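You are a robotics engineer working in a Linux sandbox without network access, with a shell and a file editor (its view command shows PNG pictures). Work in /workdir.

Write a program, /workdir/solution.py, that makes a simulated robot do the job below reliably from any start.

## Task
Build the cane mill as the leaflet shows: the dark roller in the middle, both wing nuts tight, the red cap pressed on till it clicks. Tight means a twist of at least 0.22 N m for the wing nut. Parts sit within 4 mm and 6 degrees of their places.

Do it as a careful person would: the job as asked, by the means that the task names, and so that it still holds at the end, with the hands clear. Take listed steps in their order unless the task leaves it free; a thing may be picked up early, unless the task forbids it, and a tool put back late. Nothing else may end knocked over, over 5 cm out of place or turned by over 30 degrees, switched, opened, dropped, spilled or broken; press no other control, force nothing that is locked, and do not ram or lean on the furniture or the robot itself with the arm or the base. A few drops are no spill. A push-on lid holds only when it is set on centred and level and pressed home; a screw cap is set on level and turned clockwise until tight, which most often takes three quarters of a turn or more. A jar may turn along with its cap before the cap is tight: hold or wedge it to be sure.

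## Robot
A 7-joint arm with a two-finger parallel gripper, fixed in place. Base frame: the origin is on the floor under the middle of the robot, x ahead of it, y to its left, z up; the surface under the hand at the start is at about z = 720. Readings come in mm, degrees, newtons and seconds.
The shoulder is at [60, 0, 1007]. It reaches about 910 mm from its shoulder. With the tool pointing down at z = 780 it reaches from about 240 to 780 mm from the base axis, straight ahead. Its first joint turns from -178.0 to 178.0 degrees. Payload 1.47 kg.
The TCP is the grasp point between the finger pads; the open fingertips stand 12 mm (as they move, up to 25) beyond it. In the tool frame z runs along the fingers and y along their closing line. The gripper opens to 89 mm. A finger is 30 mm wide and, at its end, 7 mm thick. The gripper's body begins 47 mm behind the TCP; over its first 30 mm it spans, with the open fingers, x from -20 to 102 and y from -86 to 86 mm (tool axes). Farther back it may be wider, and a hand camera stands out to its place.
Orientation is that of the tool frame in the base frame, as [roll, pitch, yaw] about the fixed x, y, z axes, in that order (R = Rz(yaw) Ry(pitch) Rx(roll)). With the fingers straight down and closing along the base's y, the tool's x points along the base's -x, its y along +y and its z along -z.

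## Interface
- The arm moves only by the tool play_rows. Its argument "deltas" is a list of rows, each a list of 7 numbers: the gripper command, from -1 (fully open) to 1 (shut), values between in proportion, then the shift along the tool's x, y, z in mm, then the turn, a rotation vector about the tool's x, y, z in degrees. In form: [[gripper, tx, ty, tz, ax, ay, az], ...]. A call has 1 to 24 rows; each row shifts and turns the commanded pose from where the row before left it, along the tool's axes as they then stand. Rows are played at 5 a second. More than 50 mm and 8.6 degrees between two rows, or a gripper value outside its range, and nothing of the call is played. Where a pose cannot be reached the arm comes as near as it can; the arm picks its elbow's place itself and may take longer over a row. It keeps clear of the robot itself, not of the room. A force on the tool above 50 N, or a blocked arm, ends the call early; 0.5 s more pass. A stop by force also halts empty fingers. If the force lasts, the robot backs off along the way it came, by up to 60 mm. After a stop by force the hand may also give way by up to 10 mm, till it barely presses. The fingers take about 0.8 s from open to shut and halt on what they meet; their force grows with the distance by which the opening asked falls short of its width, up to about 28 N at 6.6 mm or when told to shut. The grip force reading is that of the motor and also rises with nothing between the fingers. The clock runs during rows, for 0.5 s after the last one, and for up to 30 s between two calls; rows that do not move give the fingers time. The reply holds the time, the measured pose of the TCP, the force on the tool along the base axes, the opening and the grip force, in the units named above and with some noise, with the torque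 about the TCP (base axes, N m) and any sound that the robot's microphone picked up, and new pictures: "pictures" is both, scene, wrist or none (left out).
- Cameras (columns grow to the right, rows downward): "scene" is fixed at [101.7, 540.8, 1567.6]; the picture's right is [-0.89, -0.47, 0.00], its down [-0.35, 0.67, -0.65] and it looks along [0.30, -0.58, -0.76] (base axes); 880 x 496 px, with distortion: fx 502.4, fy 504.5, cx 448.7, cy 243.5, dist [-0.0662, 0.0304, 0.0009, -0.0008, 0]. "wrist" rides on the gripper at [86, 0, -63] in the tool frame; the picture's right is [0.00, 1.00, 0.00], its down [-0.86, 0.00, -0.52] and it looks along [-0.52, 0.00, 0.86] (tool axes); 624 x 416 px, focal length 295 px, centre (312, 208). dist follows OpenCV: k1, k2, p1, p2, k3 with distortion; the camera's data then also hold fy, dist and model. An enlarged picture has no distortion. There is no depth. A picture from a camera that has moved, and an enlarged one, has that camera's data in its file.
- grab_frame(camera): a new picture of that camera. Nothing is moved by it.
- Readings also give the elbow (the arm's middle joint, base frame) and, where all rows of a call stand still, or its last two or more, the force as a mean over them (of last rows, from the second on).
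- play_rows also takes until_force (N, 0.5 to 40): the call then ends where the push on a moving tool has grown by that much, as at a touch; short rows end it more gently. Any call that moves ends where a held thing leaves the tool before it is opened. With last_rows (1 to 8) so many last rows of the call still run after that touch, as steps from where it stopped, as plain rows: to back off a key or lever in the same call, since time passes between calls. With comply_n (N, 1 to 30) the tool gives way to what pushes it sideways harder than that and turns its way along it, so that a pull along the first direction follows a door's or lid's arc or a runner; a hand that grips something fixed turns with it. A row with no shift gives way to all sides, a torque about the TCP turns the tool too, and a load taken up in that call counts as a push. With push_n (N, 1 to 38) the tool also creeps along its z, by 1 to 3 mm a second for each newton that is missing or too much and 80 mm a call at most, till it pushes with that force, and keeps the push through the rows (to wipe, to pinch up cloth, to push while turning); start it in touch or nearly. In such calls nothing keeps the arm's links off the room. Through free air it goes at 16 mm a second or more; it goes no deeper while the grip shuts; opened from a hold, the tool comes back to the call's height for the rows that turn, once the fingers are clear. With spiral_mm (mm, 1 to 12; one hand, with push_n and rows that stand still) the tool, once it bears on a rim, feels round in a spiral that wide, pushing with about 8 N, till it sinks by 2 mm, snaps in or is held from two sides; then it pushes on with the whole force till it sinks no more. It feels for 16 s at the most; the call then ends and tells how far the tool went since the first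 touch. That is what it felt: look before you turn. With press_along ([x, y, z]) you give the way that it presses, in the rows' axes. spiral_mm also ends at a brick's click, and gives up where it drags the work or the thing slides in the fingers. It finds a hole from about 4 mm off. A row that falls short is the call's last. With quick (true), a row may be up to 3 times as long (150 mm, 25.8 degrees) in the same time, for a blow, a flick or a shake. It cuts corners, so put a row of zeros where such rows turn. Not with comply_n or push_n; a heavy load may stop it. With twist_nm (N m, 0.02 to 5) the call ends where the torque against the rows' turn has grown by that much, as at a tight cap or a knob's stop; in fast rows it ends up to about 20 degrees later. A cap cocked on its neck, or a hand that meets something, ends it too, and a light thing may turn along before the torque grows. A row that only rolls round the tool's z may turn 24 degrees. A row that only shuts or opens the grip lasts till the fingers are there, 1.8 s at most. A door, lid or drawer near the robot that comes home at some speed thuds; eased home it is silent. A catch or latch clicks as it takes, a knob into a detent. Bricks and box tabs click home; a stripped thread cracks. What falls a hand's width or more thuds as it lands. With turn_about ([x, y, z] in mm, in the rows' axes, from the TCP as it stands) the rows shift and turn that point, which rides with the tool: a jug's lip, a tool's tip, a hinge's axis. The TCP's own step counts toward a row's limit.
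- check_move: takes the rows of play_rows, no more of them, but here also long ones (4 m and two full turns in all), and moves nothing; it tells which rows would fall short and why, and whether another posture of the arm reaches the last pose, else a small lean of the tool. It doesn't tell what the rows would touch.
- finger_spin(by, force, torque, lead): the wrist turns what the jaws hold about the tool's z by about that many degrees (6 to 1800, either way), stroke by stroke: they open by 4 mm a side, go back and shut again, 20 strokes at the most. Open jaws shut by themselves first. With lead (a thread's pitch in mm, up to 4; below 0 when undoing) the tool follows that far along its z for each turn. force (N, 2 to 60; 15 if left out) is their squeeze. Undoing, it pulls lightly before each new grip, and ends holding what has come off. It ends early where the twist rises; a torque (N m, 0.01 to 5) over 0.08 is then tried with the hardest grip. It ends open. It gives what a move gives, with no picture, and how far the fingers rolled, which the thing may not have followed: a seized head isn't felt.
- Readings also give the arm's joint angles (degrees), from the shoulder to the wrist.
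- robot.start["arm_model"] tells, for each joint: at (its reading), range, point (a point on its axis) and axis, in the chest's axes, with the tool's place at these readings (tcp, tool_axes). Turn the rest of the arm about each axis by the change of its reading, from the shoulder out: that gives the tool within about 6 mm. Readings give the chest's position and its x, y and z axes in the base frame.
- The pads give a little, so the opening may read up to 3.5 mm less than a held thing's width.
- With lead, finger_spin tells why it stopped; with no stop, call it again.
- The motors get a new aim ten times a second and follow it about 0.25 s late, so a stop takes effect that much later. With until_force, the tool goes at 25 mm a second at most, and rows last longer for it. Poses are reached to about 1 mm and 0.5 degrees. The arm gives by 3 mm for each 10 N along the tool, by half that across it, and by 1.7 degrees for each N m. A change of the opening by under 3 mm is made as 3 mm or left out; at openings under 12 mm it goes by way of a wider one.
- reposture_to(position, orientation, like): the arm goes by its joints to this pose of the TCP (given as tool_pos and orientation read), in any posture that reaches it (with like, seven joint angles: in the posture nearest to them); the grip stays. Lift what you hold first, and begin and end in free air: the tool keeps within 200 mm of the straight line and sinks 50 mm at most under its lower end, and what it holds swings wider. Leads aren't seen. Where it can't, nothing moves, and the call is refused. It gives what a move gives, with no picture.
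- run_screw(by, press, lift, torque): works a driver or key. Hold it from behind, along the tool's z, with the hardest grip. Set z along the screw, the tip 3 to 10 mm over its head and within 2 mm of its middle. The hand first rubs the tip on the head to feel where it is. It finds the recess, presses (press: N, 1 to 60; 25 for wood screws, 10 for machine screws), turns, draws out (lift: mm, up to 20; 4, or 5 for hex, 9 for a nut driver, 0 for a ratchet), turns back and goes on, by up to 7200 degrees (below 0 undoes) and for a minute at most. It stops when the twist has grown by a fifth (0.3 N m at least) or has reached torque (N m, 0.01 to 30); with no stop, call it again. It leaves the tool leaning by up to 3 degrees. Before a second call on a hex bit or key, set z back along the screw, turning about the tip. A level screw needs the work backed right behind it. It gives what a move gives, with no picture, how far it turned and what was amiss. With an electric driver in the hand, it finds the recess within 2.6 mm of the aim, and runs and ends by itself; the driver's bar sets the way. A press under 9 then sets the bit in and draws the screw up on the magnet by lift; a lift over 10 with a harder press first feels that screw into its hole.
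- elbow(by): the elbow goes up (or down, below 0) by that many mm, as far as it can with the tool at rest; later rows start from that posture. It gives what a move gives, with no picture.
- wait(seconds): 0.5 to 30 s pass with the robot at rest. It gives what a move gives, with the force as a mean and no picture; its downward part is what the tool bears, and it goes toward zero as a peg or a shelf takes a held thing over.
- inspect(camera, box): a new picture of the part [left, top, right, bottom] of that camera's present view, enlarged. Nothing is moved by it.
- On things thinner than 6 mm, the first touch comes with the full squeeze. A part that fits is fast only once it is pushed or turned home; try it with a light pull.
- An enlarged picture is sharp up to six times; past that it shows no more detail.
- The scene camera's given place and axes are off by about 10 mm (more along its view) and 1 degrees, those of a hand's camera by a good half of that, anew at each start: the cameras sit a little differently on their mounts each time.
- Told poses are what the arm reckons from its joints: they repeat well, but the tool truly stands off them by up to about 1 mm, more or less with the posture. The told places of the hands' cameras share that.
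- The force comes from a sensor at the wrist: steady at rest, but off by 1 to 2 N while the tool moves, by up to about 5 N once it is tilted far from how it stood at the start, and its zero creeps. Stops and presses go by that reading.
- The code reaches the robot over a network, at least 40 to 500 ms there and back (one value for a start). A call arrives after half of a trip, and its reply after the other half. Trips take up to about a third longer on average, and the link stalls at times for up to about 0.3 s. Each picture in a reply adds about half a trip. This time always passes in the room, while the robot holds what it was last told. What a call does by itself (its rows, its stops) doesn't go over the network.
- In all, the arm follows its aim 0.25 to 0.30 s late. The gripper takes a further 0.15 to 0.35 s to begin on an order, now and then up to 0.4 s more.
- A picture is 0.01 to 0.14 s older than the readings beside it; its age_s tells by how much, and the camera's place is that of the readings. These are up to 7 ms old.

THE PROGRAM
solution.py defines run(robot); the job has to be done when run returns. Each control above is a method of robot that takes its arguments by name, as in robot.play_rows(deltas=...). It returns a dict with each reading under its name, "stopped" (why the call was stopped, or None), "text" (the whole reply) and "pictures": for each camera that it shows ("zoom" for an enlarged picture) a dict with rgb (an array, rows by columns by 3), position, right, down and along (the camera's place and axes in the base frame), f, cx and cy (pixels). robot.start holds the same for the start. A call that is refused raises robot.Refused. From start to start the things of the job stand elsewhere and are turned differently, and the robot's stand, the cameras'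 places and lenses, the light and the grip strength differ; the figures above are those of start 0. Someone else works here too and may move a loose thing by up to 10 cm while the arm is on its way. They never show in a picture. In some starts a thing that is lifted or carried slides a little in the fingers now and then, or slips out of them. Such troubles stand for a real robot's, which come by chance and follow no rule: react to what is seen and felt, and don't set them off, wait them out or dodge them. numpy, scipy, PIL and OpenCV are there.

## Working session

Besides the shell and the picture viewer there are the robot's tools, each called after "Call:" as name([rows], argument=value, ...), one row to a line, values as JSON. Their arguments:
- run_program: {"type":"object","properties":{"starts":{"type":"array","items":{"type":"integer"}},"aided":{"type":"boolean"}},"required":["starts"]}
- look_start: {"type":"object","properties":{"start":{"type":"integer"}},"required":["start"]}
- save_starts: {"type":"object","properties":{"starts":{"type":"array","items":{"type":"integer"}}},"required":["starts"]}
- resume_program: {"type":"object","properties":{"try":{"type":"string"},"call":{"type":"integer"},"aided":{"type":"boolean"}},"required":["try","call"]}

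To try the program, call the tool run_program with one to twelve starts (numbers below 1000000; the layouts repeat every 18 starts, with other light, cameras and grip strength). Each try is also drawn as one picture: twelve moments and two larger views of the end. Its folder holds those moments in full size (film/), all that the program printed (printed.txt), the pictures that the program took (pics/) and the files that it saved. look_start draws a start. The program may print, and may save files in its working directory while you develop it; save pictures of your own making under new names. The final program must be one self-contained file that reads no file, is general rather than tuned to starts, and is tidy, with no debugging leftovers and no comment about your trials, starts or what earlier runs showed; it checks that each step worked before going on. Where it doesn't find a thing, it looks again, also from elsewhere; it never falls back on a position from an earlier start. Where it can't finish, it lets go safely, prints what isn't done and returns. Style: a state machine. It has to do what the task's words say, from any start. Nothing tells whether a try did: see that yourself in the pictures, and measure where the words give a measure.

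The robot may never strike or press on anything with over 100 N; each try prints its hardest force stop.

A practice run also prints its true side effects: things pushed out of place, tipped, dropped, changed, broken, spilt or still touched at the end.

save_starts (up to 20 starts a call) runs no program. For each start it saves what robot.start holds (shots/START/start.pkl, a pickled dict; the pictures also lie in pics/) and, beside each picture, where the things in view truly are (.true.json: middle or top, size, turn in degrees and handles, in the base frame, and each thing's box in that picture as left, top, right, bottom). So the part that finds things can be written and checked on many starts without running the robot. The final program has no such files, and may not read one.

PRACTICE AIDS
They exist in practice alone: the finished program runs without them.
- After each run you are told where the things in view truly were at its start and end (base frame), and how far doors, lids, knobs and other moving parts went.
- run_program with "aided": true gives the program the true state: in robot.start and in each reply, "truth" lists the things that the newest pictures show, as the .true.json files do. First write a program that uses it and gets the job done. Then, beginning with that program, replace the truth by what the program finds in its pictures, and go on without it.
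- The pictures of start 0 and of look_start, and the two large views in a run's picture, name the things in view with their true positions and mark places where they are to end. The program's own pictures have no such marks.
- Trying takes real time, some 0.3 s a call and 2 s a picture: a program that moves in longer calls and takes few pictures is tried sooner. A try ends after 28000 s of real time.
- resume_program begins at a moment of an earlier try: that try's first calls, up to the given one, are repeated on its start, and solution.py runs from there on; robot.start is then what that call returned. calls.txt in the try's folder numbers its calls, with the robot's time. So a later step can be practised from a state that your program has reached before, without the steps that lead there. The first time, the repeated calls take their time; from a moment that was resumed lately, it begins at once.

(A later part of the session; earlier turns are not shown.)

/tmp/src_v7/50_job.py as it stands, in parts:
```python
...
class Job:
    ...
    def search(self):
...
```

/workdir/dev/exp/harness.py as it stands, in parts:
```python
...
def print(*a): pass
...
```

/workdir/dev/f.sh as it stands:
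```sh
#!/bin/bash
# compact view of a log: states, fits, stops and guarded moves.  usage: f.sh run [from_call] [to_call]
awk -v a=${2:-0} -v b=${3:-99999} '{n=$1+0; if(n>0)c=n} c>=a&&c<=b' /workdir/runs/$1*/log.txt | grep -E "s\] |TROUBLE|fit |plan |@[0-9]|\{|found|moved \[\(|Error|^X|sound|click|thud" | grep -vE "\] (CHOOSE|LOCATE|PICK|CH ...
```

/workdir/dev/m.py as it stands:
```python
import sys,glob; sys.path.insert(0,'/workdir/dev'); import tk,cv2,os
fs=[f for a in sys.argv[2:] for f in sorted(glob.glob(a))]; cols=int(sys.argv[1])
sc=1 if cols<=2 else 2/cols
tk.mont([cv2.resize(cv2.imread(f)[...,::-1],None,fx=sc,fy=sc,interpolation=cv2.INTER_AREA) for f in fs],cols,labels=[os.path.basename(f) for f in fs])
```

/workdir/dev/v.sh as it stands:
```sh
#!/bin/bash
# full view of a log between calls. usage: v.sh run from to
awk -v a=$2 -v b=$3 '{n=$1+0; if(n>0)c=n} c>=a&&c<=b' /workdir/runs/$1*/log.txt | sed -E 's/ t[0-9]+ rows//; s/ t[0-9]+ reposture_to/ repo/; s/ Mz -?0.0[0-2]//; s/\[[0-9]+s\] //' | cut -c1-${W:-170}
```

Call:
resume_program(try="029_start75", call=98)

```text
start 75: the program ran to its end; ended at 273 s after 67 calls; force stops 0; side effects: trio bush2 is still touched; picture: runs/035_start75/film.png
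truly, at the start (base frame, mm): pale roller middle [293.0, 340.0, 786.0], turned 21.0 degrees; brass bush middle [459.0, 323.0, 731.0], turned 87.0 degrees; brass bush middle [651.0, -9.0, 731.0], turned 167.0 degrees; brass bush middle [473.0, 400.0, 731.0], turned 71.0 degrees; black pillar middle [657.0, -461.0, 757.0], turned -123.0 degrees; brass bush middle [658.0, 249.0, 731.0], turned -31.0 degrees; brass bush middle [386.0, 46.0, 731.0], turned -56.0 degrees; brass bush middle [343.0, 144.0, 731.0], turned 67.0 degrees; dark king roller middle [442.0, 138.0, 798.0], turned 144.0 degrees; red head beam middle [387.0, -360.0, 726.0], turned -81.0 degrees; yellow gear middle [545.0, -301.0, 731.0], turned 146.0 degrees; yellow gear middle [654.0, -262.0, 731.0], turned 5.0 degrees; black pillar middle [290.0, -268.0, 757.0], turned -165.0 degrees; yellow gear middle [361.0, -192.0, 731.0], turned 88.0 degrees; mill crank middle [283.0, -135.0, 751.0], turned 105.0 degrees; juice strainer middle [362.0, -97.0, 744.0], turned -77.0 degrees
truly, at the end (base frame, mm): pale roller middle [293.0, 340.0, 786.0], turned 21.0 degrees; brass bush middle [459.0, 323.0, 731.0], turned 87.0 degrees; brass bush middle [651.0, -9.0, 731.0], turned 167.0 degrees; brass bush middle [531.0, -80.0, 778.0], turned -43.0 degrees; black pillar middle [657.0, -461.0, 757.0], turned -123.0 degrees; brass bush middle [658.0, 249.0, 731.0], turned -31.0 degrees; brass bush middle [386.0, 46.0, 731.0], turned -56.0 degrees; brass bush middle [343.0, 144.0, 731.0], turned 67.0 degrees; dark king roller middle [442.0, 138.0, 798.0], turned 144.0 degrees; red head beam middle [387.0, -360.0, 726.0], turned -81.0 degrees; yellow gear middle [545.0, -301.0, 731.0], turned 146.0 degrees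; black pillar middle [290.0, -268.0, 757.0], turned -165.0 degrees; yellow gear middle [361.0, -192.0, 731.0], turned 88.0 degrees; mill crank middle [283.0, -135.0, 751.0], turned 105.0 degrees; juice strainer middle [481.0, -80.0, 765.0], turned -90.0 degrees; pale roller middle [345.0, 252.0, 786.0], turned -163.0 degrees
33:0.1* 30:0.1* 27:-2.2 24:-3.1 21:-2.6 18:-3.0 15:-0.4* 12:0.0* 9:0.2* 6:0.3* 3:0.5* 0:0.2* -3:0.4* -6:0.1* -9:0.2* -12:-0.1* -15:-0.2* -18:-0.9* -20:-2.5 -24:-2.6 -27:-0.6* -29:-0.2* -33:-0.3* -36:-0.1* -39:0.2* -42:0.1* -45:0.2* -48:0.1* -51:0.0* -54:0.2* -57:0.0* -60:-0.3* -63:-0.4* 29.2
```

```bash
cd /workdir/dev; W=230 ./f.sh 029_start78 92 135; echo ...; W=230 ./f.sh 029_start78 280 345; echo ...;  W=230 ./f.sh 029_start78 455 533 | tail -32
```

```text
93 [441s] SEAT middle lower bush
  95 8r z161 -> part [0.5 0.5 76.1] yaw 180.0 tilt 0.1 F [-0.1 -0.7 0.7] Mz -0.01 w 0.00 heard: thud | @6: the held thing left the tool
95 TROUBLE in seat: the way down did not arrive (stopped in row 6: the held thing left the tool; the commanded pose is now the measured one)
95 [449s] RECOVER middle lower bush
98 [457s] SEARCH middle lower bush
  found [bush [450.8 -79.6 761.1]@71 s0.90] missing [] leads []
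  plan bush [237.8 367.5 731.5]@0 build=True g0 hc0.0 c0.4 lean 0/0 spin 6/-4 to [480.7 -31. 791.3]
  114 fit bush s 0.82 d(tool) [-0.2 0. -0.2]
  114 fit bush s 0.84 d(tool) [-0. 0.1 0.]
119 [566s] SEAT middle lower bush
  122 fit bush s 0.91 d(tool) [0.7 0.5 -0.2]
  124 7r z11 {uf: 6} -> part [-0.5 0. 42.1] yaw 179.8 tilt 0.3 F [0.4 -0.2 0.6] Mz 0.01 w 31.30 @6: touch
125 [581s] PRESS middle lower bush
  128 13r z21 {uf: 3} -> at [480.8 -30.9 810.2] F [-0.3 -0.4 0.8] Mz 0.00 w 18.40 @5: touch
  129 10r z0 {push_n: 12, comply_n: 2} -> at [480.7 -30.8 806.1] F [-2. -0.1 9.9] Mz 0.02 w 18.40 
  130 10r z0 {push_n: 19, comply_n: 2} -> at [480.5 -30.7 803.9] F [-2.1 -0.7 17.3] Mz -0.01 w 18.40 
  131 10r z0 {push_n: 25, comply_n: 2} -> at [481. -30.4 798.2] F [-2.5 -0.1 22.2] Mz 0.01 w 18.90 
...
  281 fit pale_roller s 0.52 d(tool) [1. -1.5 1.2]
  plan pillar [608.1 -365.1 757.5]@0 build=True g0 hc0.0 c0.1 lean 0/0 spin -6/-50 to [480.9 75. 833.2]
  288 fit pillar s 0.85 d(tool) [-0. 0.2 -0.7]
  288 fit pillar s 0.87 d(tool) [-0.2 0. 0.]
293 [1365s] SEAT left pillar
295 TROUBLE in seat: the way down did not arrive (None)
295 [1371s] RECOVER left pillar
297 [1375s] SEAT left pillar
  300 fit pillar s 0.52 d(tool) [2.4 0.9 7.9]
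  302 24r z104 {uf: 6} -> part [-0.7 105.8 61.6] yaw -120.0 tilt 0.2 F [-1.2 -0.7 0.5] Mz 0.00 w 24.80 @21: touch
  303 10r z24 {uf: 9} -> part [-0.6 105.6 61.5] yaw -120.1 tilt 0.1 F [-2.8 -1.5 1.] Mz 0.00 w 24.80 @3: touch
  304 5r z0 {push_n: 9, spiral_mm: 2.5, press_along: [0.11415830631996798, 0.006502289520265999, 0.9934412923415007]} -> part [-3.2 104.5 59.9] yaw -121.9 tilt 0.7 F [-1. -1. 7.1] Mz 0.01 w 23.10 went: [-1.8, -1.9, -1.5]
  305 10r z20 {uf: 6} -> part [-2.7 104.3 59.1] yaw -121.5 tilt 0.6 F [-0.4 -0.5 -0.1] Mz -0.01 w 23.10 @2: touch
  306 10r z21 {uf: 9} -> part [-2. 104.4 58.6] yaw -120.6 tilt 0.2 F [-2.5 -1.5 1.9] Mz -0.01 w 23.10 @2: touch
  307 5r z0 {push_n: 9, spiral_mm: 2.5, press_along: [0.10979608738578023, 0.014124652111833341, 0.9938537686186503]} -> part [-1.7 104.1 58.3] yaw -120.8 tilt 1.2 F [-1.4 -1.4 7.4] Mz 0.00 w 23.10 went: [-1.3, -0.4, -0.3] | @5: i
  308 9r z18 {uf: 6} -> part [-1.4 104. 58.2] yaw -120.7 tilt 0.7 F [-1. -0.6 1.3] Mz -0.01 w 23.10 @2: touch
  309 10r z19 {uf: 9} -> part [-1.5 104.1 58.] yaw -120.6 tilt 0.3 F [-0.3 -0.8 0.8] Mz -0.02 w 23.10 @2: touch
  310 5r z0 {push_n: 9, spiral_mm: 2.5, press_along: [0.10277816205853313, -0.005200532548633745, 0.9946907076398575]} -> part [-0.1 104.8 57.9] yaw -120.8 tilt 2.4 F [-0.4 -1. 7.2] Mz 0.00 w 23.10 went: [-0.7, -1.8, -0.3] | @5: i
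  311 9r z18 {uf: 6} -> part [-1.2 104.6 57.6] yaw -120.4 tilt 1.0 F [-1.4 -0.4 0.5] Mz 0.00 w 23.10 @2: touch
  312 9r z19 {uf: 9} -> part [-1.9 104. 57.8] yaw -120.4 tilt 0.1 F [-2.3 -2.2 1.5] Mz 0.00 w 23.10 @2: touch
  313 5r z0 {push_n: 9, spiral_mm: 2.5, press_along: [0.08497204395873398, -0.0006935289977843254, 0.996383094378364]} -> part [-0.2 105.1 56.8] yaw -121.2 tilt 2.1 F [-1. -0.8 7.2] Mz -0.01 w 23.10 went: [-0.5, -0.9, -0.8]
313 TROUBLE in seat: the pillar did not go in
313 [1502s] RECOVER left pillar
315 [1509s] SEAT left pillar
  318 fit pillar s 0.47 d(tool) [-0.2 -0. 0.1]
  320 24r z105 {uf: 6} -> part [-0.5 105.3 118.5] yaw -119.8 tilt 0.1 F [-2.2 -1.2 -0.4] Mz 0.00 w 23.10 @9: touch
  321 22r z80 {uf: 9} -> part [-0.5 105.3 117.9] yaw -119.8 tilt 0.0 F [-4.3 -2. 0.7] Mz -0.02 w 23.10 @3: touch
  322 5r z0 {push_n: 9, spiral_mm: 2.5, press_along: [0.1178831169461596, 0.0014651110190809075, 0.9930263965216433]} -> part [-1.3 103.1 56.7] yaw -120.4 tilt 1.3 F [-1.7 -0.4 1.8] Mz 0.00 w 23.10 went: [-1.7, -0.8, -60.4] | @5: 
  323 8r z17 {uf: 6} -> part [-1.4 103.3 56.5] yaw -120.1 tilt 0.8 F [-0.8 0.4 0.9] Mz 0.00 w 23.10 @2: touch
  324 9r z18 {uf: 9} -> part [-2.3 103.7 56.2] yaw -119.8 tilt 0.5 F [-2.1 1.5 0.9] Mz -0.01 w 23.10 @2: touch
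  325 5r z0 {push_n: 9, spiral_mm: 2.5, press_along: [0.12397490124292125, -0.015306488740354268, 0.9921672919746188]} -> part [-2.6 104.9 56.] yaw -121.1 tilt 1.1 F [-0.1 -0.4 7.2] Mz -0.02 w 23.10 went: [0.0, 0.6, -0.3] | @5: it
  326 8r z16 {uf: 6} -> part [-1.8 104.2 56.] yaw -120.0 tilt 0.4 F [-1. 0.9 0.5] Mz -0.01 w 23.10 @2: touch
  327 9r z18 {uf: 9} -> part [-1.6 103.2 55.9] yaw -119.2 tilt 0.6 F [-4.7 0.5 2.5] Mz -0.01 w 23.10 @3: touch
  328 5r z0 {push_n: 9, spiral_mm: 2.5, press_along: [0.109750373376595, 0.014454721989466127, 0.9938540720628484]} -> part [-0.9 102.6 55.7] yaw -119.4 tilt 1.5 F [-2.1 0.2 7.1] Mz 0.00 w 23.10 went: [-1.2, -0.2, -0.2] | @5: it s
  329 8r z16 {uf: 6} -> part [-1.2 103.3 55.6] yaw -119.8 tilt 0.6 F [-0.9 -0.5 0.4] Mz -0.01 w 23.10 @2: touch
  330 8r z17 {uf: 9} -> part [-2. 104. 55.3] yaw -120.2 tilt 0.5 F [-2.3 0.1 1.3] Mz -0.02 w 23.10 @2: touch
  331 5r z0 {push_n: 9, spiral_mm: 2.5, press_along: [0.11685729091368693, -0.01959357278518441, 0.992955419676949]} -> part [-2.6 104.6 54.8] yaw -120.7 tilt 1.3 F [-1.6 -0. 7.1] Mz 0.01 w 23.10 went: [-1.6, -0.7, -0.3] | @5: it 
331 TROUBLE in seat: the pillar did not go in
331 [1592s] RECOVER left pillar
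332 [1594s] LAY_DOWN left pillar
  335 24r z119 {uf: 4} -> part [-138.3 235.8 177.2] yaw -94.5 tilt 1.2 e[0.1 -0.3 0.3] F [-0.1 -0.1 -0.7] Mz -0.01 w 23.10 
  336 24r z119 {uf: 4} -> part [-138.2 236.1 57.2] yaw -94.5 tilt 1.3 e[0.1 -0.3 -0.] F [0. 0. -1.2] Mz -0.01 w 23.10 
  337 24r z119 {uf: 4} -> part [-138.1 236.9 10.8] yaw -94.5 tilt 1.3 F [0. -0.5 0.1] Mz -0.01 w 23.10 @11: touch
339 [1623s] SEARCH left pillar
...
  plan bush [477.8 -417.3 731.5]@0 build=True g0 hc0.0 c0.5 lean 0/0 spin 0/-27 to [480.8 20. 878.4]
  473 fit bush s 0.79 d(tool) [0.8 0. 0.]
  473 fit bush s 0.80 d(tool) [1.2 -0.1 -0.2]
  473 fit bush s 0.81 d(tool) [-3.4 1.2 3.1]
  473 fit bush s 0.67 d(tool) [-6.8 1.8 5.7]
  473 fit bush s 0.84 d(tool) [-0.1 0. -0.]
478 [2287s] SEAT left upper bush
  481 fit bush s 0.86 d(tool) [-0.1 1. -0.5]
  482 fit x s 0.95 d(tool) [1.1 0.3 0.]
  484 9r z23 {uf: 6} -> part [0.6 51.5 147.7] yaw -150.1 tilt 0.0 e[-0.5 0.2 0.2] F [-0.2 -0.3 0.2] Mz 0.00 w 31.60 
  486 11r z20 {uf: 6} -> part [0.6 51.4 129.8] yaw -150.1 tilt 0.0 e[0.5 0.4 2.3] F [-1.2 -0.3 3.2] Mz -0.01 w 31.60 
487 [2320s] PRESS left upper bush
  490 13r z21 {uf: 3} -> at [481.2 20. 897.1] F [-0.3 -1.1 1.2] Mz 0.00 w 17.70 @6: touch
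  491 10r z0 {push_n: 12, comply_n: 2} -> at [481.4 19.8 895.3] F [-2.2 -1. 10.4] Mz -0.01 w 18.00 
  492 10r z0 {push_n: 19, comply_n: 2} -> at [481.3 20. 893.3] F [-2.5 -1.1 17.4] Mz -0.01 w 18.00 
  493 10r z0 {push_n: 25, comply_n: 2} -> at [481.4 19.9 891.1] F [-2.5 -0.6 23.5] Mz 0.01 w 18.00 
  494 10r z0 {push_n: 31, comply_n: 2} -> at [481.3 19.9 885.4] F [-2.7 -0.9 28.2] Mz -0.01 w 18.40 
  499 fit bush s 0.92 d(tool) [0.4 0.8 -0.4]
499 TROUBLE in choose: the bush cannot be taken
499 [2423s] RECOVER right upper bush
500 [2451s] SEARCH right upper bush
  found [bush [449.2 -76.5 759.6]@63 s0.83] missing [] leads []
510 TROUBLE in choose: the bush cannot be taken
510 [2520s] RECOVER right upper bush
511 [2547s] SEARCH right upper bush
  found [bush [449.1 -77.2 760.8]@64 s0.78] missing [] leads []
521 TROUBLE in choose: the bush cannot be taken
521 [2616s] RECOVER right upper bush
522 [2647s] SEARCH right upper bush
  found [bush [449.3 -77. 758.1]@68 s0.92] missing [] leads []
532 TROUBLE in choose: the bush cannot be taken
532 [2711s] RECOVER right upper bush
```

View /workdir/runs/029_start78/film.png

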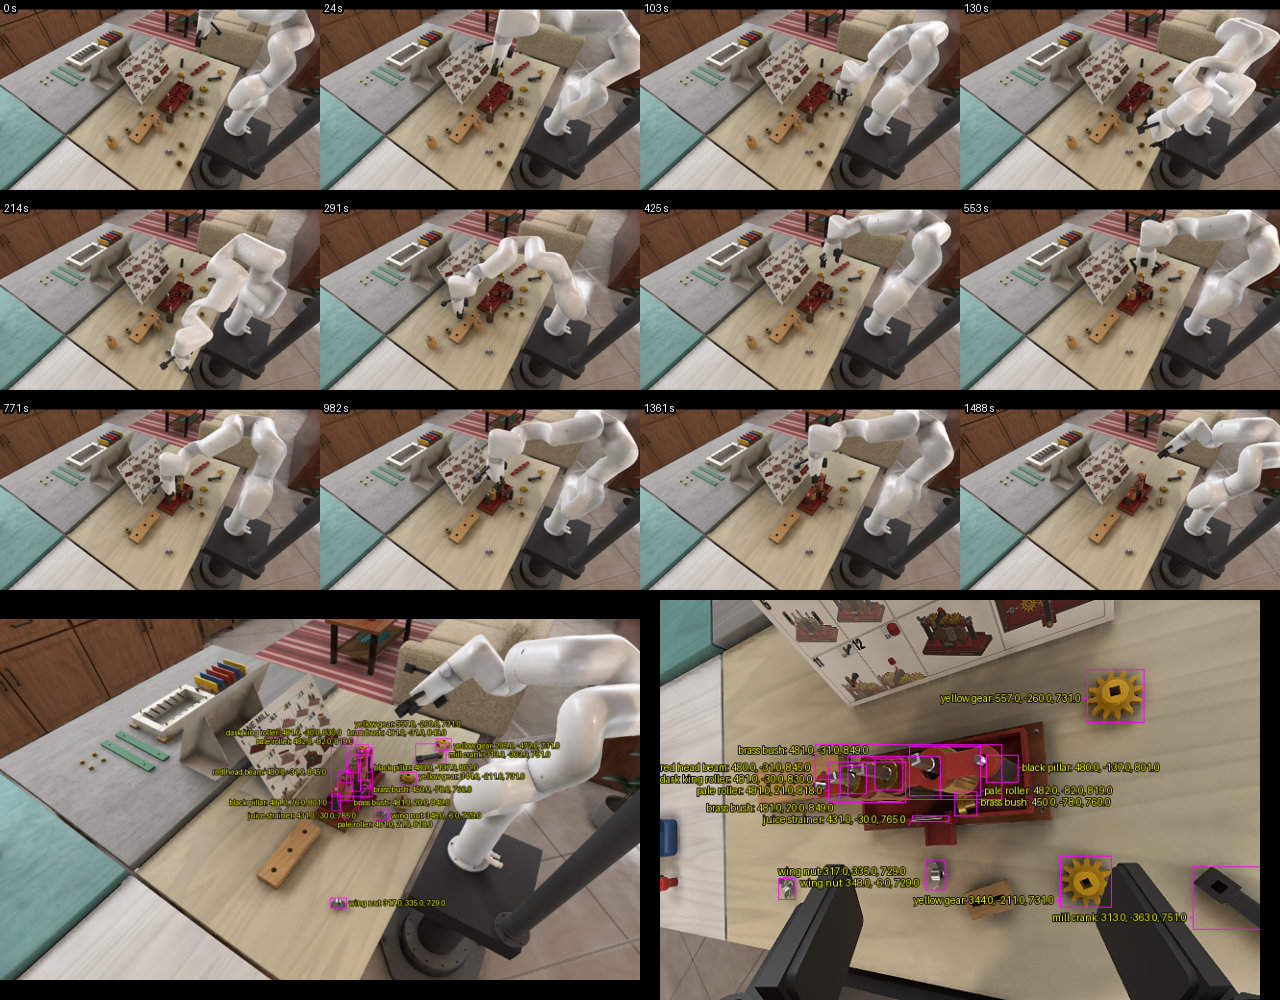

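```bash
cd /workdir/dev; W=200 ./v.sh 029_start78 288 302; ls ../runs/029_start78/ | grep -E "ov_0(29|30|31)|search|snap_1[01]"; ls ../runs/029_start78/pics | sed -n '60,75p'
```

```text
  288 fit pillar s 0.85 d(tool) [-0. 0.2 -0.7] rot [2.1 0.9 -2.6]
  288 fit pillar s 0.87 d(tool) [-0.2 0. 0.] rot [0. -0. 0.]
288 PICK left pillar
  289 3r z0 -> at [608. -364.9 879.] e[-0.1 0.2 0.] F [0.1 -0. 0.4] w 40.80 
  290 1r z-1 -> at [607.5 -364.6 880.] e[0.1 0.2 0.4] F [0.2 0. 0.4] w 40.80 
  291 13r z90 {uf: 8} -> at [607.3 -364.9 790.] e[-0.1 -0.1 0.4] F [0.1 -0.2 0.2] w 40.80 
  292 3r z0 -> at [607.2 -364.9 789.9] e[-0.2 -0.1 0.3] F [0.1 -0.2 0.4] w 24.80 
  293 11r z-253 -> part [79. -300.9 253.3] yaw 155.6 tilt 0.1 e[-0.1 0.9 -0.1] F [-0.1 -0.3 -0.1] w 24.80 
293 SEAT left pillar
  294 repo -> part [-0.1 107. 252.8] yaw -119.7 tilt 0.2 F [0.5 -0.3 -0.5] w 24.80 
  295 6r z92 -> part [3.2 107.1 167.8] yaw -120.0 tilt 0.6 e[2.5 0.7 6.] F [0.1 0.1 8.9] w 24.80 
295 TROUBLE in seat: the way down did not arrive (None)
295 RECOVER left pillar
  296 4r z0 -> part [3.3 107. 167.8] yaw -120.0 tilt 0.6 e[2.5 0.7 6.] F [-0.1 0.1 10.2] w 24.80 
  297 7r z-118 -> part [-0.2 106.1 279.9] yaw -120.0 tilt 0.1 e[-0.3 -0. 0.1] F [0.3 0.1 -0.6] w 24.80 
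297 SEAT left pillar
  298 repo -> part [0.1 106.2 253.8] yaw -120.0 tilt 0.1 F [0.4 0.6 -0.5] w 24.80 
  299 6r z92 -> part [-0.2 106.3 161.7] yaw -120.0 tilt 0.1 e[-0.3 0.2 -0.1] F [-0.1 -0.6 -0.9] w 24.80 
  300 fit pillar s 0.52 d(tool) [2.4 0.9 7.9] rot [-0.3 6.5 1.6]
  301 1r z5 -> part [0.4 106.5 150.] yaw -120.0 tilt 0.3 e[0.5 0.2 0.8] F [-1.2 0.2 -0.1] w 24.80 
  302 24r z104 {uf: 6} -> part [-0.7 105.8 61.6] yaw -120.0 tilt 0.2 F [-1.2 -0.7 0.5] w 24.80 @21: touch
ov_0300_pillar.jpg
ov_0318_pillar.jpg
search108.pkl
search349.pkl
search510.pkl
search521.pkl
search532.pkl
snap_108.pkl
040_zoom.png
041_zoom.json
041_zoom.png
043_zoom.json
043_zoom.png
044_zoom.json
044_zoom.png
046_zoom.json
046_zoom.png
047_zoom.json
047_zoom.png
051_zoom.json
051_zoom.png
052_zoom.json
052_zoom.png
056_zoom.json
```

```bash
cd /workdir/dev; ls ../runs/029_start78/pics | grep -E "^(10[0-8]|300|318)_.*png"; python m.py 2 '../runs/029_start78/ov_0300*' '../runs/029_start78/ov_0318*' '../runs/029_start78/pics/105_zoom.png' '../runs/029_start78/pics/108_zoom.png'
```

```text
102_zoom.png
318_zoom.png
```

View /tmp/a.png

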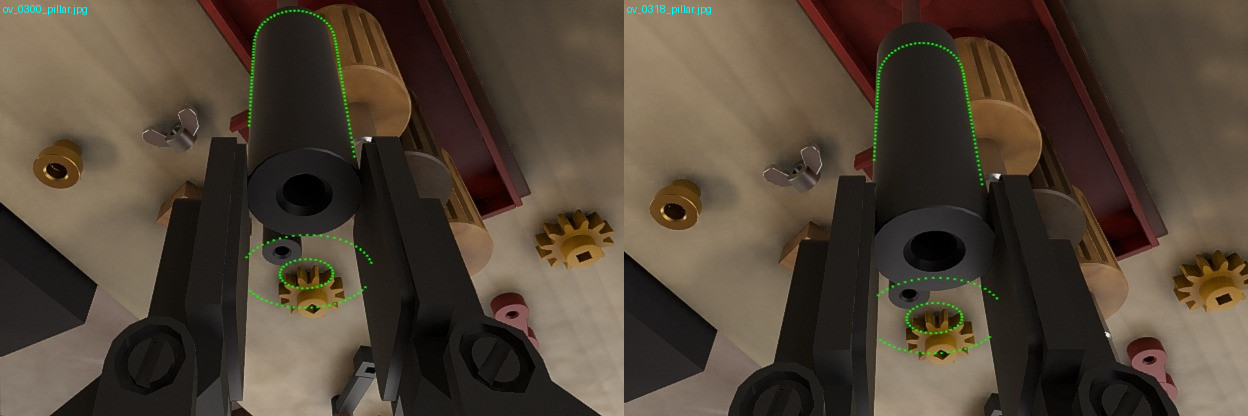

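```bash
cd /workdir; grep -hE "TROUBLE.*(left the tool|left the hand)" runs/02[0-9]*/log.txt | sed -E 's/^[0-9]+ //; s/; the comm.*//; s/row [0-9]+/row N/' | sort | uniq -c; python - <<'E'
import glob,re,numpy as np
sl=[]
for f in sorted(glob.glob('/workdir/runs/02[5-9]*/log.txt')):
    st=None;first=False
    for l in open(f):
        m=re.match(r'\d+ \[\d+s\] ([A-Z_]+) (.*)',l)
        if m: st=m[1]; first=True; continue
        m=re.search(r'fit (\S+) s (\S+) d\(tool\) \[([^\]]*)\]',l)
        if m and st in('SEAT','SET_DOWN') and first:
            first=False; d=np.array(m[3].split(),float); sl.append((np.linalg.norm(d),m[1],float(m[2]),f.split('/')[3]))
print(len(sl)); print([(round(a,1),b,c) for a,b,c,d in sl if a>3.0]); print('low',[(round(a,1),b,c) for a,b,c,d in sl if c<0.62])
E
```

```text
      1 TROUBLE in pick: a move did not arrive (stopped in row N: the held thing left the tool
     21 TROUBLE in pick: the way up was stopped (stopped in row N: the held thing left the tool
      5 TROUBLE in seat: a move over the table was stopped (the held thing left the tool
      1 TROUBLE in seat: the way down did not arrive (stopped in row N: the held thing left the tool
      2 TROUBLE in set_down: a move over the table was stopped (stopped in row N: the held thing left the tool
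      1 TROUBLE in set_down: the way down did not arrive (stopped in row N: the held thing left the tool
      1 TROUBLE in set_down: the wing nut left the hand
463
[(np.float64(5.8), 'dark_roller', 0.79), (np.float64(4.2), 'wing_nut', 0.58), (np.float64(7.3), 'dark_roller', 0.85), (np.float64(3.1), 'wing_nut', 0.79), (np.float64(4.7), 'head_beam', 0.67), (np.float64(6.4), 'wing_nut', 0.56), (np.float64(3.5), 'dark_roller', 0.82), (np.float64(3.5), 'pale_roller', 0.84), (np.float64(8.3), 'pillar', 0.52)]
low [(np.float64(1.1), 'pale_roller', 0.54), (np.float64(1.2), 'dark_roller', 0.53), (np.float64(4.2), 'wing_nut', 0.58), (np.float64(0.7), 'head_beam', 0.56), (np.float64(6.4), 'wing_nut', 0.56), (np.float64(8.3), 'pillar', 0.52), (np.float64(0.2), 'pillar', 0.47)]
```

```bash
cd /workdir/dev; W=200 ./v.sh 029_start72 528 545; echo; W=170 ./v.sh 029_start72 86 97; echo;  W=170 ./v.sh 029_start75 114 124
```

```text
  528 17r z1 {twist_nm: 0.1} -> part [2.7 110.9 138.2] yaw 69.1 tilt 0.1 e[-0.3 1.8 0.1] F [-3. 1.2 0.4] Mz 0.03 w 5.10 
  529 3r z0 -> part [3.8 109.2 138.] yaw 68.8 tilt 0.6 e[0.5 -0.2 -0.1] F [-0.6 0.2 0.] w 54.30 
  530 11r z-0 -> part [-2.7 103.5 138.2] yaw -111.1 tilt 0.3 e[0.4 0.6 0.1] F [0.1 0.1 -0.6] Mz 0.03 w 54.30 
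  531 3r z0 -> part [-0.9 102.5 138.3] yaw -111.2 tilt 0.1 e[2.1 -0.4 0.2] F [2.8 -0.5 -0.6] w 4.90 
  532 17r z1 {twist_nm: 0.1} -> part [2.6 111. 137.7] yaw 69.2 tilt 0.2 e[-0.5 1.8 0.2] F [-2.5 1. 0.6] w 5.10 
  533 3r z0 -> part [3.3 109.7 137.6] yaw 69.2 tilt 0.5 e[0.1 0.7 0.1] F [-0.6 0.1 -0.2] w 53.70 
  534 11r z-0 -> part [-2.8 103. 137.3] yaw -110.8 tilt 0.3 e[0.3 0.1 -0.1] F [0.3 0.1 -0.6] w 53.70 
  535 3r z0 -> part [-1. 102.3 137.4] yaw -110.9 tilt 0.1 e[1.9 -0.6 -0.] F [2.2 -0.5 -0.6] w 4.90 
  536 18r z1 {twist_nm: 0.1} -> part [2.7 111.4 136.9] yaw 68.8 tilt 0.1 e[-0.3 2.3 0.1] F [-3.2 2.4 0.6] w 5.10 
  537 3r z0 -> part [2.8 111.4 136.9] yaw 68.6 tilt 0.1 e[-0.2 2.3 0.1] F [-0.1 0. -0.6] w 54.00 
538 play_rows REFUSED row 1 steps farther than a row can; nothing moved
538 TROUBLE in tighten: play_rows was refused: row 1 steps farther than a row can; nothing moved
538 RECOVER left wing nut
  539 4r z0 -> part [2.8 111.4 136.9] yaw 68.6 tilt 0.1 e[0. 0. 0.] F [0. 0. -0.6] w 54.00 
  540 3r z0 -> at [581.8 31. 895.1] e[0. 0. 0.] F [0. 0. -0.6] w 60.80 
  541 6r z-102 -> at [581.7 28.4 997.5] e[-0.1 -2.6 -0.] F [0.3 -0.2 -0.3] w 60.80 
541 SEARCH left wing nut
  542 3r z0 -> at [581.7 28.4 997.3] e[0. 0. -0.2] F [0.3 -0.1 -0.4] w 88.80 
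  543 repo -> at [491. 152.3 993.8] F [0.4 -0.4 -0.7] Mz 0.04 w 88.80 

  86 repo -> at [323.2 236.8 964.6] F [0.1 0.3 -0.1] w 88.30 
  88 review bush0.84 bush0.85 bush0.89 moved []
  89 repo -> at [345. 183.5 969.4] F [-0.2 0.1 -0.1] w 88.30 
  90 7r z128 -> at [345.1 182.9 841.1] e[-0.2 -0.8 0.2] F [0.3 0.2 -0.6] w 88.30 
  91 fit bush s 0.83 d(tool) [-0.1 0.5 0.2] rot [-0.5 -0.4 1.5]
  91 fit bush s 0.85 d(tool) [-0. 0. 0.] rot [-0. -0. 0.]
91 PICK middle lower bush
  92 3r z0 -> at [345.1 183. 841.2] e[-0.2 -0.7 0.3] F [-0. 0.1 -0.2] w 47.50 
  93 1r z0 -> at [345.1 183. 841.2] e[-0.4 -0.2 0.4] F [0.2 0. -0.1] w 47.50 
  94 13r z90 {uf: 8} -> at [345.4 183.4 751.1] e[-0. 0.2 0.3] F [0.2 0. -0.1] w 47.50 
  95 3r z0 -> at [345.3 183.4 751.] e[-0.1 0.2 0.2] F [0.2 -0.1 -0.1] w 0.00 
  96 3r z0 -> at [345.3 183.4 751.1] e[-0.1 0.2 0.3] F [0.2 -0.1 -0.1] w 47.50 
96 TROUBLE in pick: the bush is not between the fingers
96 RECOVER middle lower bush
  97 9r z-218 -> at [344.6 183.1 968.8] e[-0.8 -0.1 -0.2] F [0.1 0. -0.3] w 47.50 
97 SEARCH middle lower bush

  115 review wing0.70 bush0.79 pale0.81 moved []
  116 repo -> at [460.4 324.7 968.9] F [0.2 0.4 0.] w 88.80 
  117 7r z128 -> at [459.9 324.8 840.7] e[-0.5 0.4 -0.2] F [0.2 0.3 -0.4] w 88.80 
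  118 fit bush s 0.81 d(tool) [-0.8 0.9 -0.1] rot [0.5 0.3 -1.3]
  118 fit bush s 0.82 d(tool) [-0. 0. 0.] rot [-0. 0. -0.]
118 PICK left lower bush
  119 3r z0 -> at [460. 324.9 841.] e[-0.4 0.5 0.1] F [0. 0.2 -0.2] w 47.60 
  120 1r z0 -> at [460.1 323.8 841.1] e[-0.2 0.7 0.2] F [0.6 0. -0.3] w 47.60 
  121 13r z90 {uf: 8} -> at [460.1 323.9 750.8] e[-0.2 0.8 -0.1] F [-0.1 0.4 0.] w 47.60 
  122 3r z0 -> at [459.9 323.7 750.8] e[-0.4 0.6 -0.1] F [-0. 0.3 -0.1] w 0.00 
  123 3r z0 -> at [459.9 323.8 750.8] e[-0.4 0.7 -0.1] F [-0. 0.3 -0.1] w 48.30 
123 TROUBLE in pick: the bush is not between the fingers
123 RECOVER left lower bush
  124 9r z-218 -> at [460.2 323.9 970.] e[-0.1 0.7 1.] F [0.1 0.2 0.] w 48.30 
124 SEARCH left lower bush
```

```bash
cd /workdir/dev; W=170 ./f.sh 029_start77 480 790 | grep -vE "twist_nm|uf: [34]"
```

```text
  482 10r z-253 -> part [-126.9 342.6 118.9] yaw 135.7 tilt 0.1 F [-0.7 -0.3 0.1] Mz 0.01 w 0.00 stops so far: 1, the hardest at 124 N | @6: the held thing left the tool
482 TROUBLE in pick: the way up was stopped (stopped in row 6: the held thing left the tool; the commanded pose is now the measured one)
482 [1489s] RECOVER left wing nut
485 [1494s] SEARCH left wing nut
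  found [wing nut [403.7 311.5 732.1]@0 s0.80] missing [] leads []
  plan wing nut [403.7 311.5 732.1]@0 build=True g0 hc0.0 c0.3 lean 0/0 spin 86/-6 to [530.3 75.6 890.4]
  501 fit wing_nut s 0.70 d(tool) [0.3 -0.1 -0.5]
  501 fit wing_nut s 0.74 d(tool) [-0.1 0.9 -1.1]
  501 fit wing_nut s 0.73 d(tool) [-1.7 -2.5 3.]
  501 fit wing_nut s 0.44 d(tool) [-0.6 -0.3 0.8]
  501 fit wing_nut s 0.74 d(tool) [-0.2 -0.1 0.]
506 [1535s] SEAT left wing nut
  507 t881 reposture_to -> part [-6.1 131.8 253.7] yaw -171.9 tilt 0.1 F [-0.1 -1.6 0.3] Mz 0.01 w 0.00 heard: thud | stops so far: 1, the hardest at 124 N | stopped: the
507 TROUBLE in seat: a move over the table was stopped (the held thing left the tool; the commanded pose is now the measured one)
507 [1540s] RECOVER left wing nut
510 [1543s] SEARCH left wing nut
  found [wing nut [507.2 151.4 728.5]@119 s0.78] missing [] leads []
  plan wing nut [393.3 157.7 729.3]@90 build=False g1 hc4.8 c8.4 lean 33/27 spin 167/-3 to [401.4 306.6 756.5]
  526 fit wing_nut s 0.70 d(tool) [1. 0.8 -0.5]
  526 fit wing_nut s 0.74 d(tool) [-1. -0.1 -1.6]
  526 fit wing_nut s 0.76 d(tool) [1.3 0.2 3.6]
  526 fit wing_nut s 0.40 d(tool) [1.2 0.3 4.1]
  526 fit wing_nut s 0.84 d(tool) [0. 0. -0.]
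530 TROUBLE in pick: there is no free way for the arm
530 [1586s] RECOVER left wing nut
531 [1588s] LAY_DOWN left wing nut
  532 24r z-195 {uf: 10} -> part [-126.6 194.3 243.7] yaw 127.6 tilt 89.9 e[0.2 -0.4 0.4] F [-0.3 -0.2 -0.1] Mz 0.00 w 43.50 stops so far: 1, the hardest at 124 N
  533 1r z-8 {uf: 10} -> part [-126.7 194.6 253.] yaw 127.6 tilt 89.9 e[0.2 -0.1 0.] F [-0.2 -0.3 0.] Mz 0.01 w 43.50 stops so far: 1, the hardest at 124 N
539 [1622s] SEARCH left wing nut
  found [wing nut [414. 327.1 729.4]@90 s0.77] missing [] leads []
  plan wing nut [414. 327.1 729.4]@90 build=False g3 hc3.6 c7.3 lean 57/3 spin -14/1 to [415.6 320. 756.2]
  555 fit wing_nut s 0.78 d(tool) [-0.2 0.2 0.2]
  555 fit wing_nut s 0.78 d(tool) [-0.3 0.2 0.3]
  555 fit wing_nut s 0.79 d(tool) [-1.6 -1.5 5.7]
  555 fit wing_nut s 0.68 d(tool) [-2.6 -2.8 10.]
  555 fit wing_nut s 0.86 d(tool) [-0. -0. -0.1]
560 [1658s] SET_DOWN left wing nut
561 reposture_to REFUSED it found no way there; nothing moved
  564 fit wing_nut s 0.86 d(tool) [0.5 0.9 -0.4]
568 [1674s] SEARCH left wing nut
  found [wing nut [416.4 320. 732.1]@0 s0.77] missing [] leads []
  plan wing nut [416.4 320. 732.1]@0 build=True g0 hc0.0 c0.2 lean 0/0 spin 71/-6 to [530.3 75.6 890.4]
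  584 fit wing_nut s 0.72 d(tool) [-0. -0.5 -0.]
  584 fit wing_nut s 0.74 d(tool) [0.6 -0.3 -1.2]
  584 fit wing_nut s 0.72 d(tool) [-1.4 -1.1 3.]
  584 fit wing_nut s 0.69 d(tool) [-3.5 -2. 7.6]
  584 fit wing_nut s 0.76 d(tool) [-0.1 -0.1 0.]
589 [1761s] SEAT left wing nut
  592 fit wing_nut s 0.78 d(tool) [0.6 0.2 -1.3]
592 [1768s] THREAD left wing nut
600 [1800s] TIGHTEN left wing nut
  655 fit wing_nut s 0.86 d(tool) [0.3 -0.3 -1.1]
  plan wing nut [507.2 151.4 728.5]@119 build=False g1 hc5.5 c11.5 lean 5/33 spin -85/132 to [409.3 309.5 752.4]
  662 fit wing_nut s 0.79 d(tool) [0.2 0.7 0.1]
  662 fit wing_nut s 0.80 d(tool) [0.3 -1. -1.7]
  662 fit wing_nut s 0.79 d(tool) [-1.8 0.3 3.7]
  662 fit wing_nut s 0.79 d(tool) [-3.7 1.6 9.]
  662 fit wing_nut s 0.92 d(tool) [-0. 0. -0.]
667 [2047s] SET_DOWN right wing nut
  670 fit wing_nut s 0.90 d(tool) [1.4 -0.2 -0.5]
674 [2065s] SEARCH right wing nut
  found [wing nut [406.3 313.9 728.9]@91 s0.75] missing [] leads []
  plan wing nut [406.3 313.9 728.9]@91 build=False g4 hc3.2 c4.2 lean 7/10 spin 44/42 to [412.9 314.5 750.]
  690 fit wing_nut s 0.74 d(tool) [-0.1 0.1 -0.4]
  690 fit wing_nut s 0.75 d(tool) [0.8 0.3 -1.7]
  690 fit wing_nut s 0.75 d(tool) [-2.1 -0. 2.9]
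  690 fit wing_nut s 0.75 d(tool) [-4.9 -0.3 7.2]
  690 fit wing_nut s 0.80 d(tool) [0.1 -0.3 0.]
695 [2155s] SET_DOWN right wing nut
  698 fit wing_nut s 0.86 d(tool) [0.2 -0.3 -1.4]
702 [2168s] SEARCH right wing nut
  found [wing nut [406.1 314.6 728.6]@90 s0.74] missing [] leads []
  plan wing nut [406.1 314.6 728.6]@90 build=False g4 hc3.2 c4.2 lean 7/10 spin 44/42 to [412.9 314.5 750.]
  718 fit wing_nut s 0.76 d(tool) [0.3 0.4 -0.5]
  718 fit wing_nut s 0.76 d(tool) [0.2 0.2 -0.]
  718 fit wing_nut s 0.70 d(tool) [-2.4 -1.9 3.5]
  718 fit wing_nut s 0.49 d(tool) [-3.8 -3.1 5.5]
  718 fit wing_nut s 0.81 d(tool) [-0. 0. -0.]
723 [2264s] SET_DOWN right wing nut
  726 fit wing_nut s 0.86 d(tool) [0.3 -0.1 -1.1]
730 [2284s] SEARCH right wing nut
  found [wing nut [413.3 315. 729.4]@90 s0.79] missing [] leads []
  plan wing nut [413.3 315. 729.4]@90 build=False g2 hc2.0 c6.2 lean 0/60 spin 131/-7 to [402.6 306.8 748.9]
  746 fit wing_nut s 0.84 d(tool) [-0.2 -0.1 -0.4]
  746 fit wing_nut s 0.83 d(tool) [-0.2 0.1 0.]
751 [2329s] SET_DOWN right wing nut
  754 fit wing_nut s 0.85 d(tool) [-0. 0.8 0.5]
758 [2347s] SEARCH right wing nut
  found [wing nut [404.7 309.1 732.9]@2 s0.76] missing [] leads []
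  plan wing nut [404.7 309.1 732.9]@2 build=True g0 hc0.0 c0.4 lean 2/0 spin -78/-1 to [530.2 -136.4 890.4]
  774 fit wing_nut s 0.78 d(tool) [-0.5 0.4 0.7]
  774 fit wing_nut s 0.78 d(tool) [0.4 -0.2 -0.]
  774 fit wing_nut s 0.79 d(tool) [-1.4 0.4 3.9]
  774 fit wing_nut s 0.75 d(tool) [-3.5 1.3 8.5]
  774 fit wing_nut s 0.81 d(tool) [-0.1 0. -0.]
779 [2448s] SEAT right wing nut
  782 fit wing_nut s 0.82 d(tool) [0.9 -0. -1.]
782 [2455s] THREAD right wing nut
790 [2485s] TIGHTEN right wing nut
```

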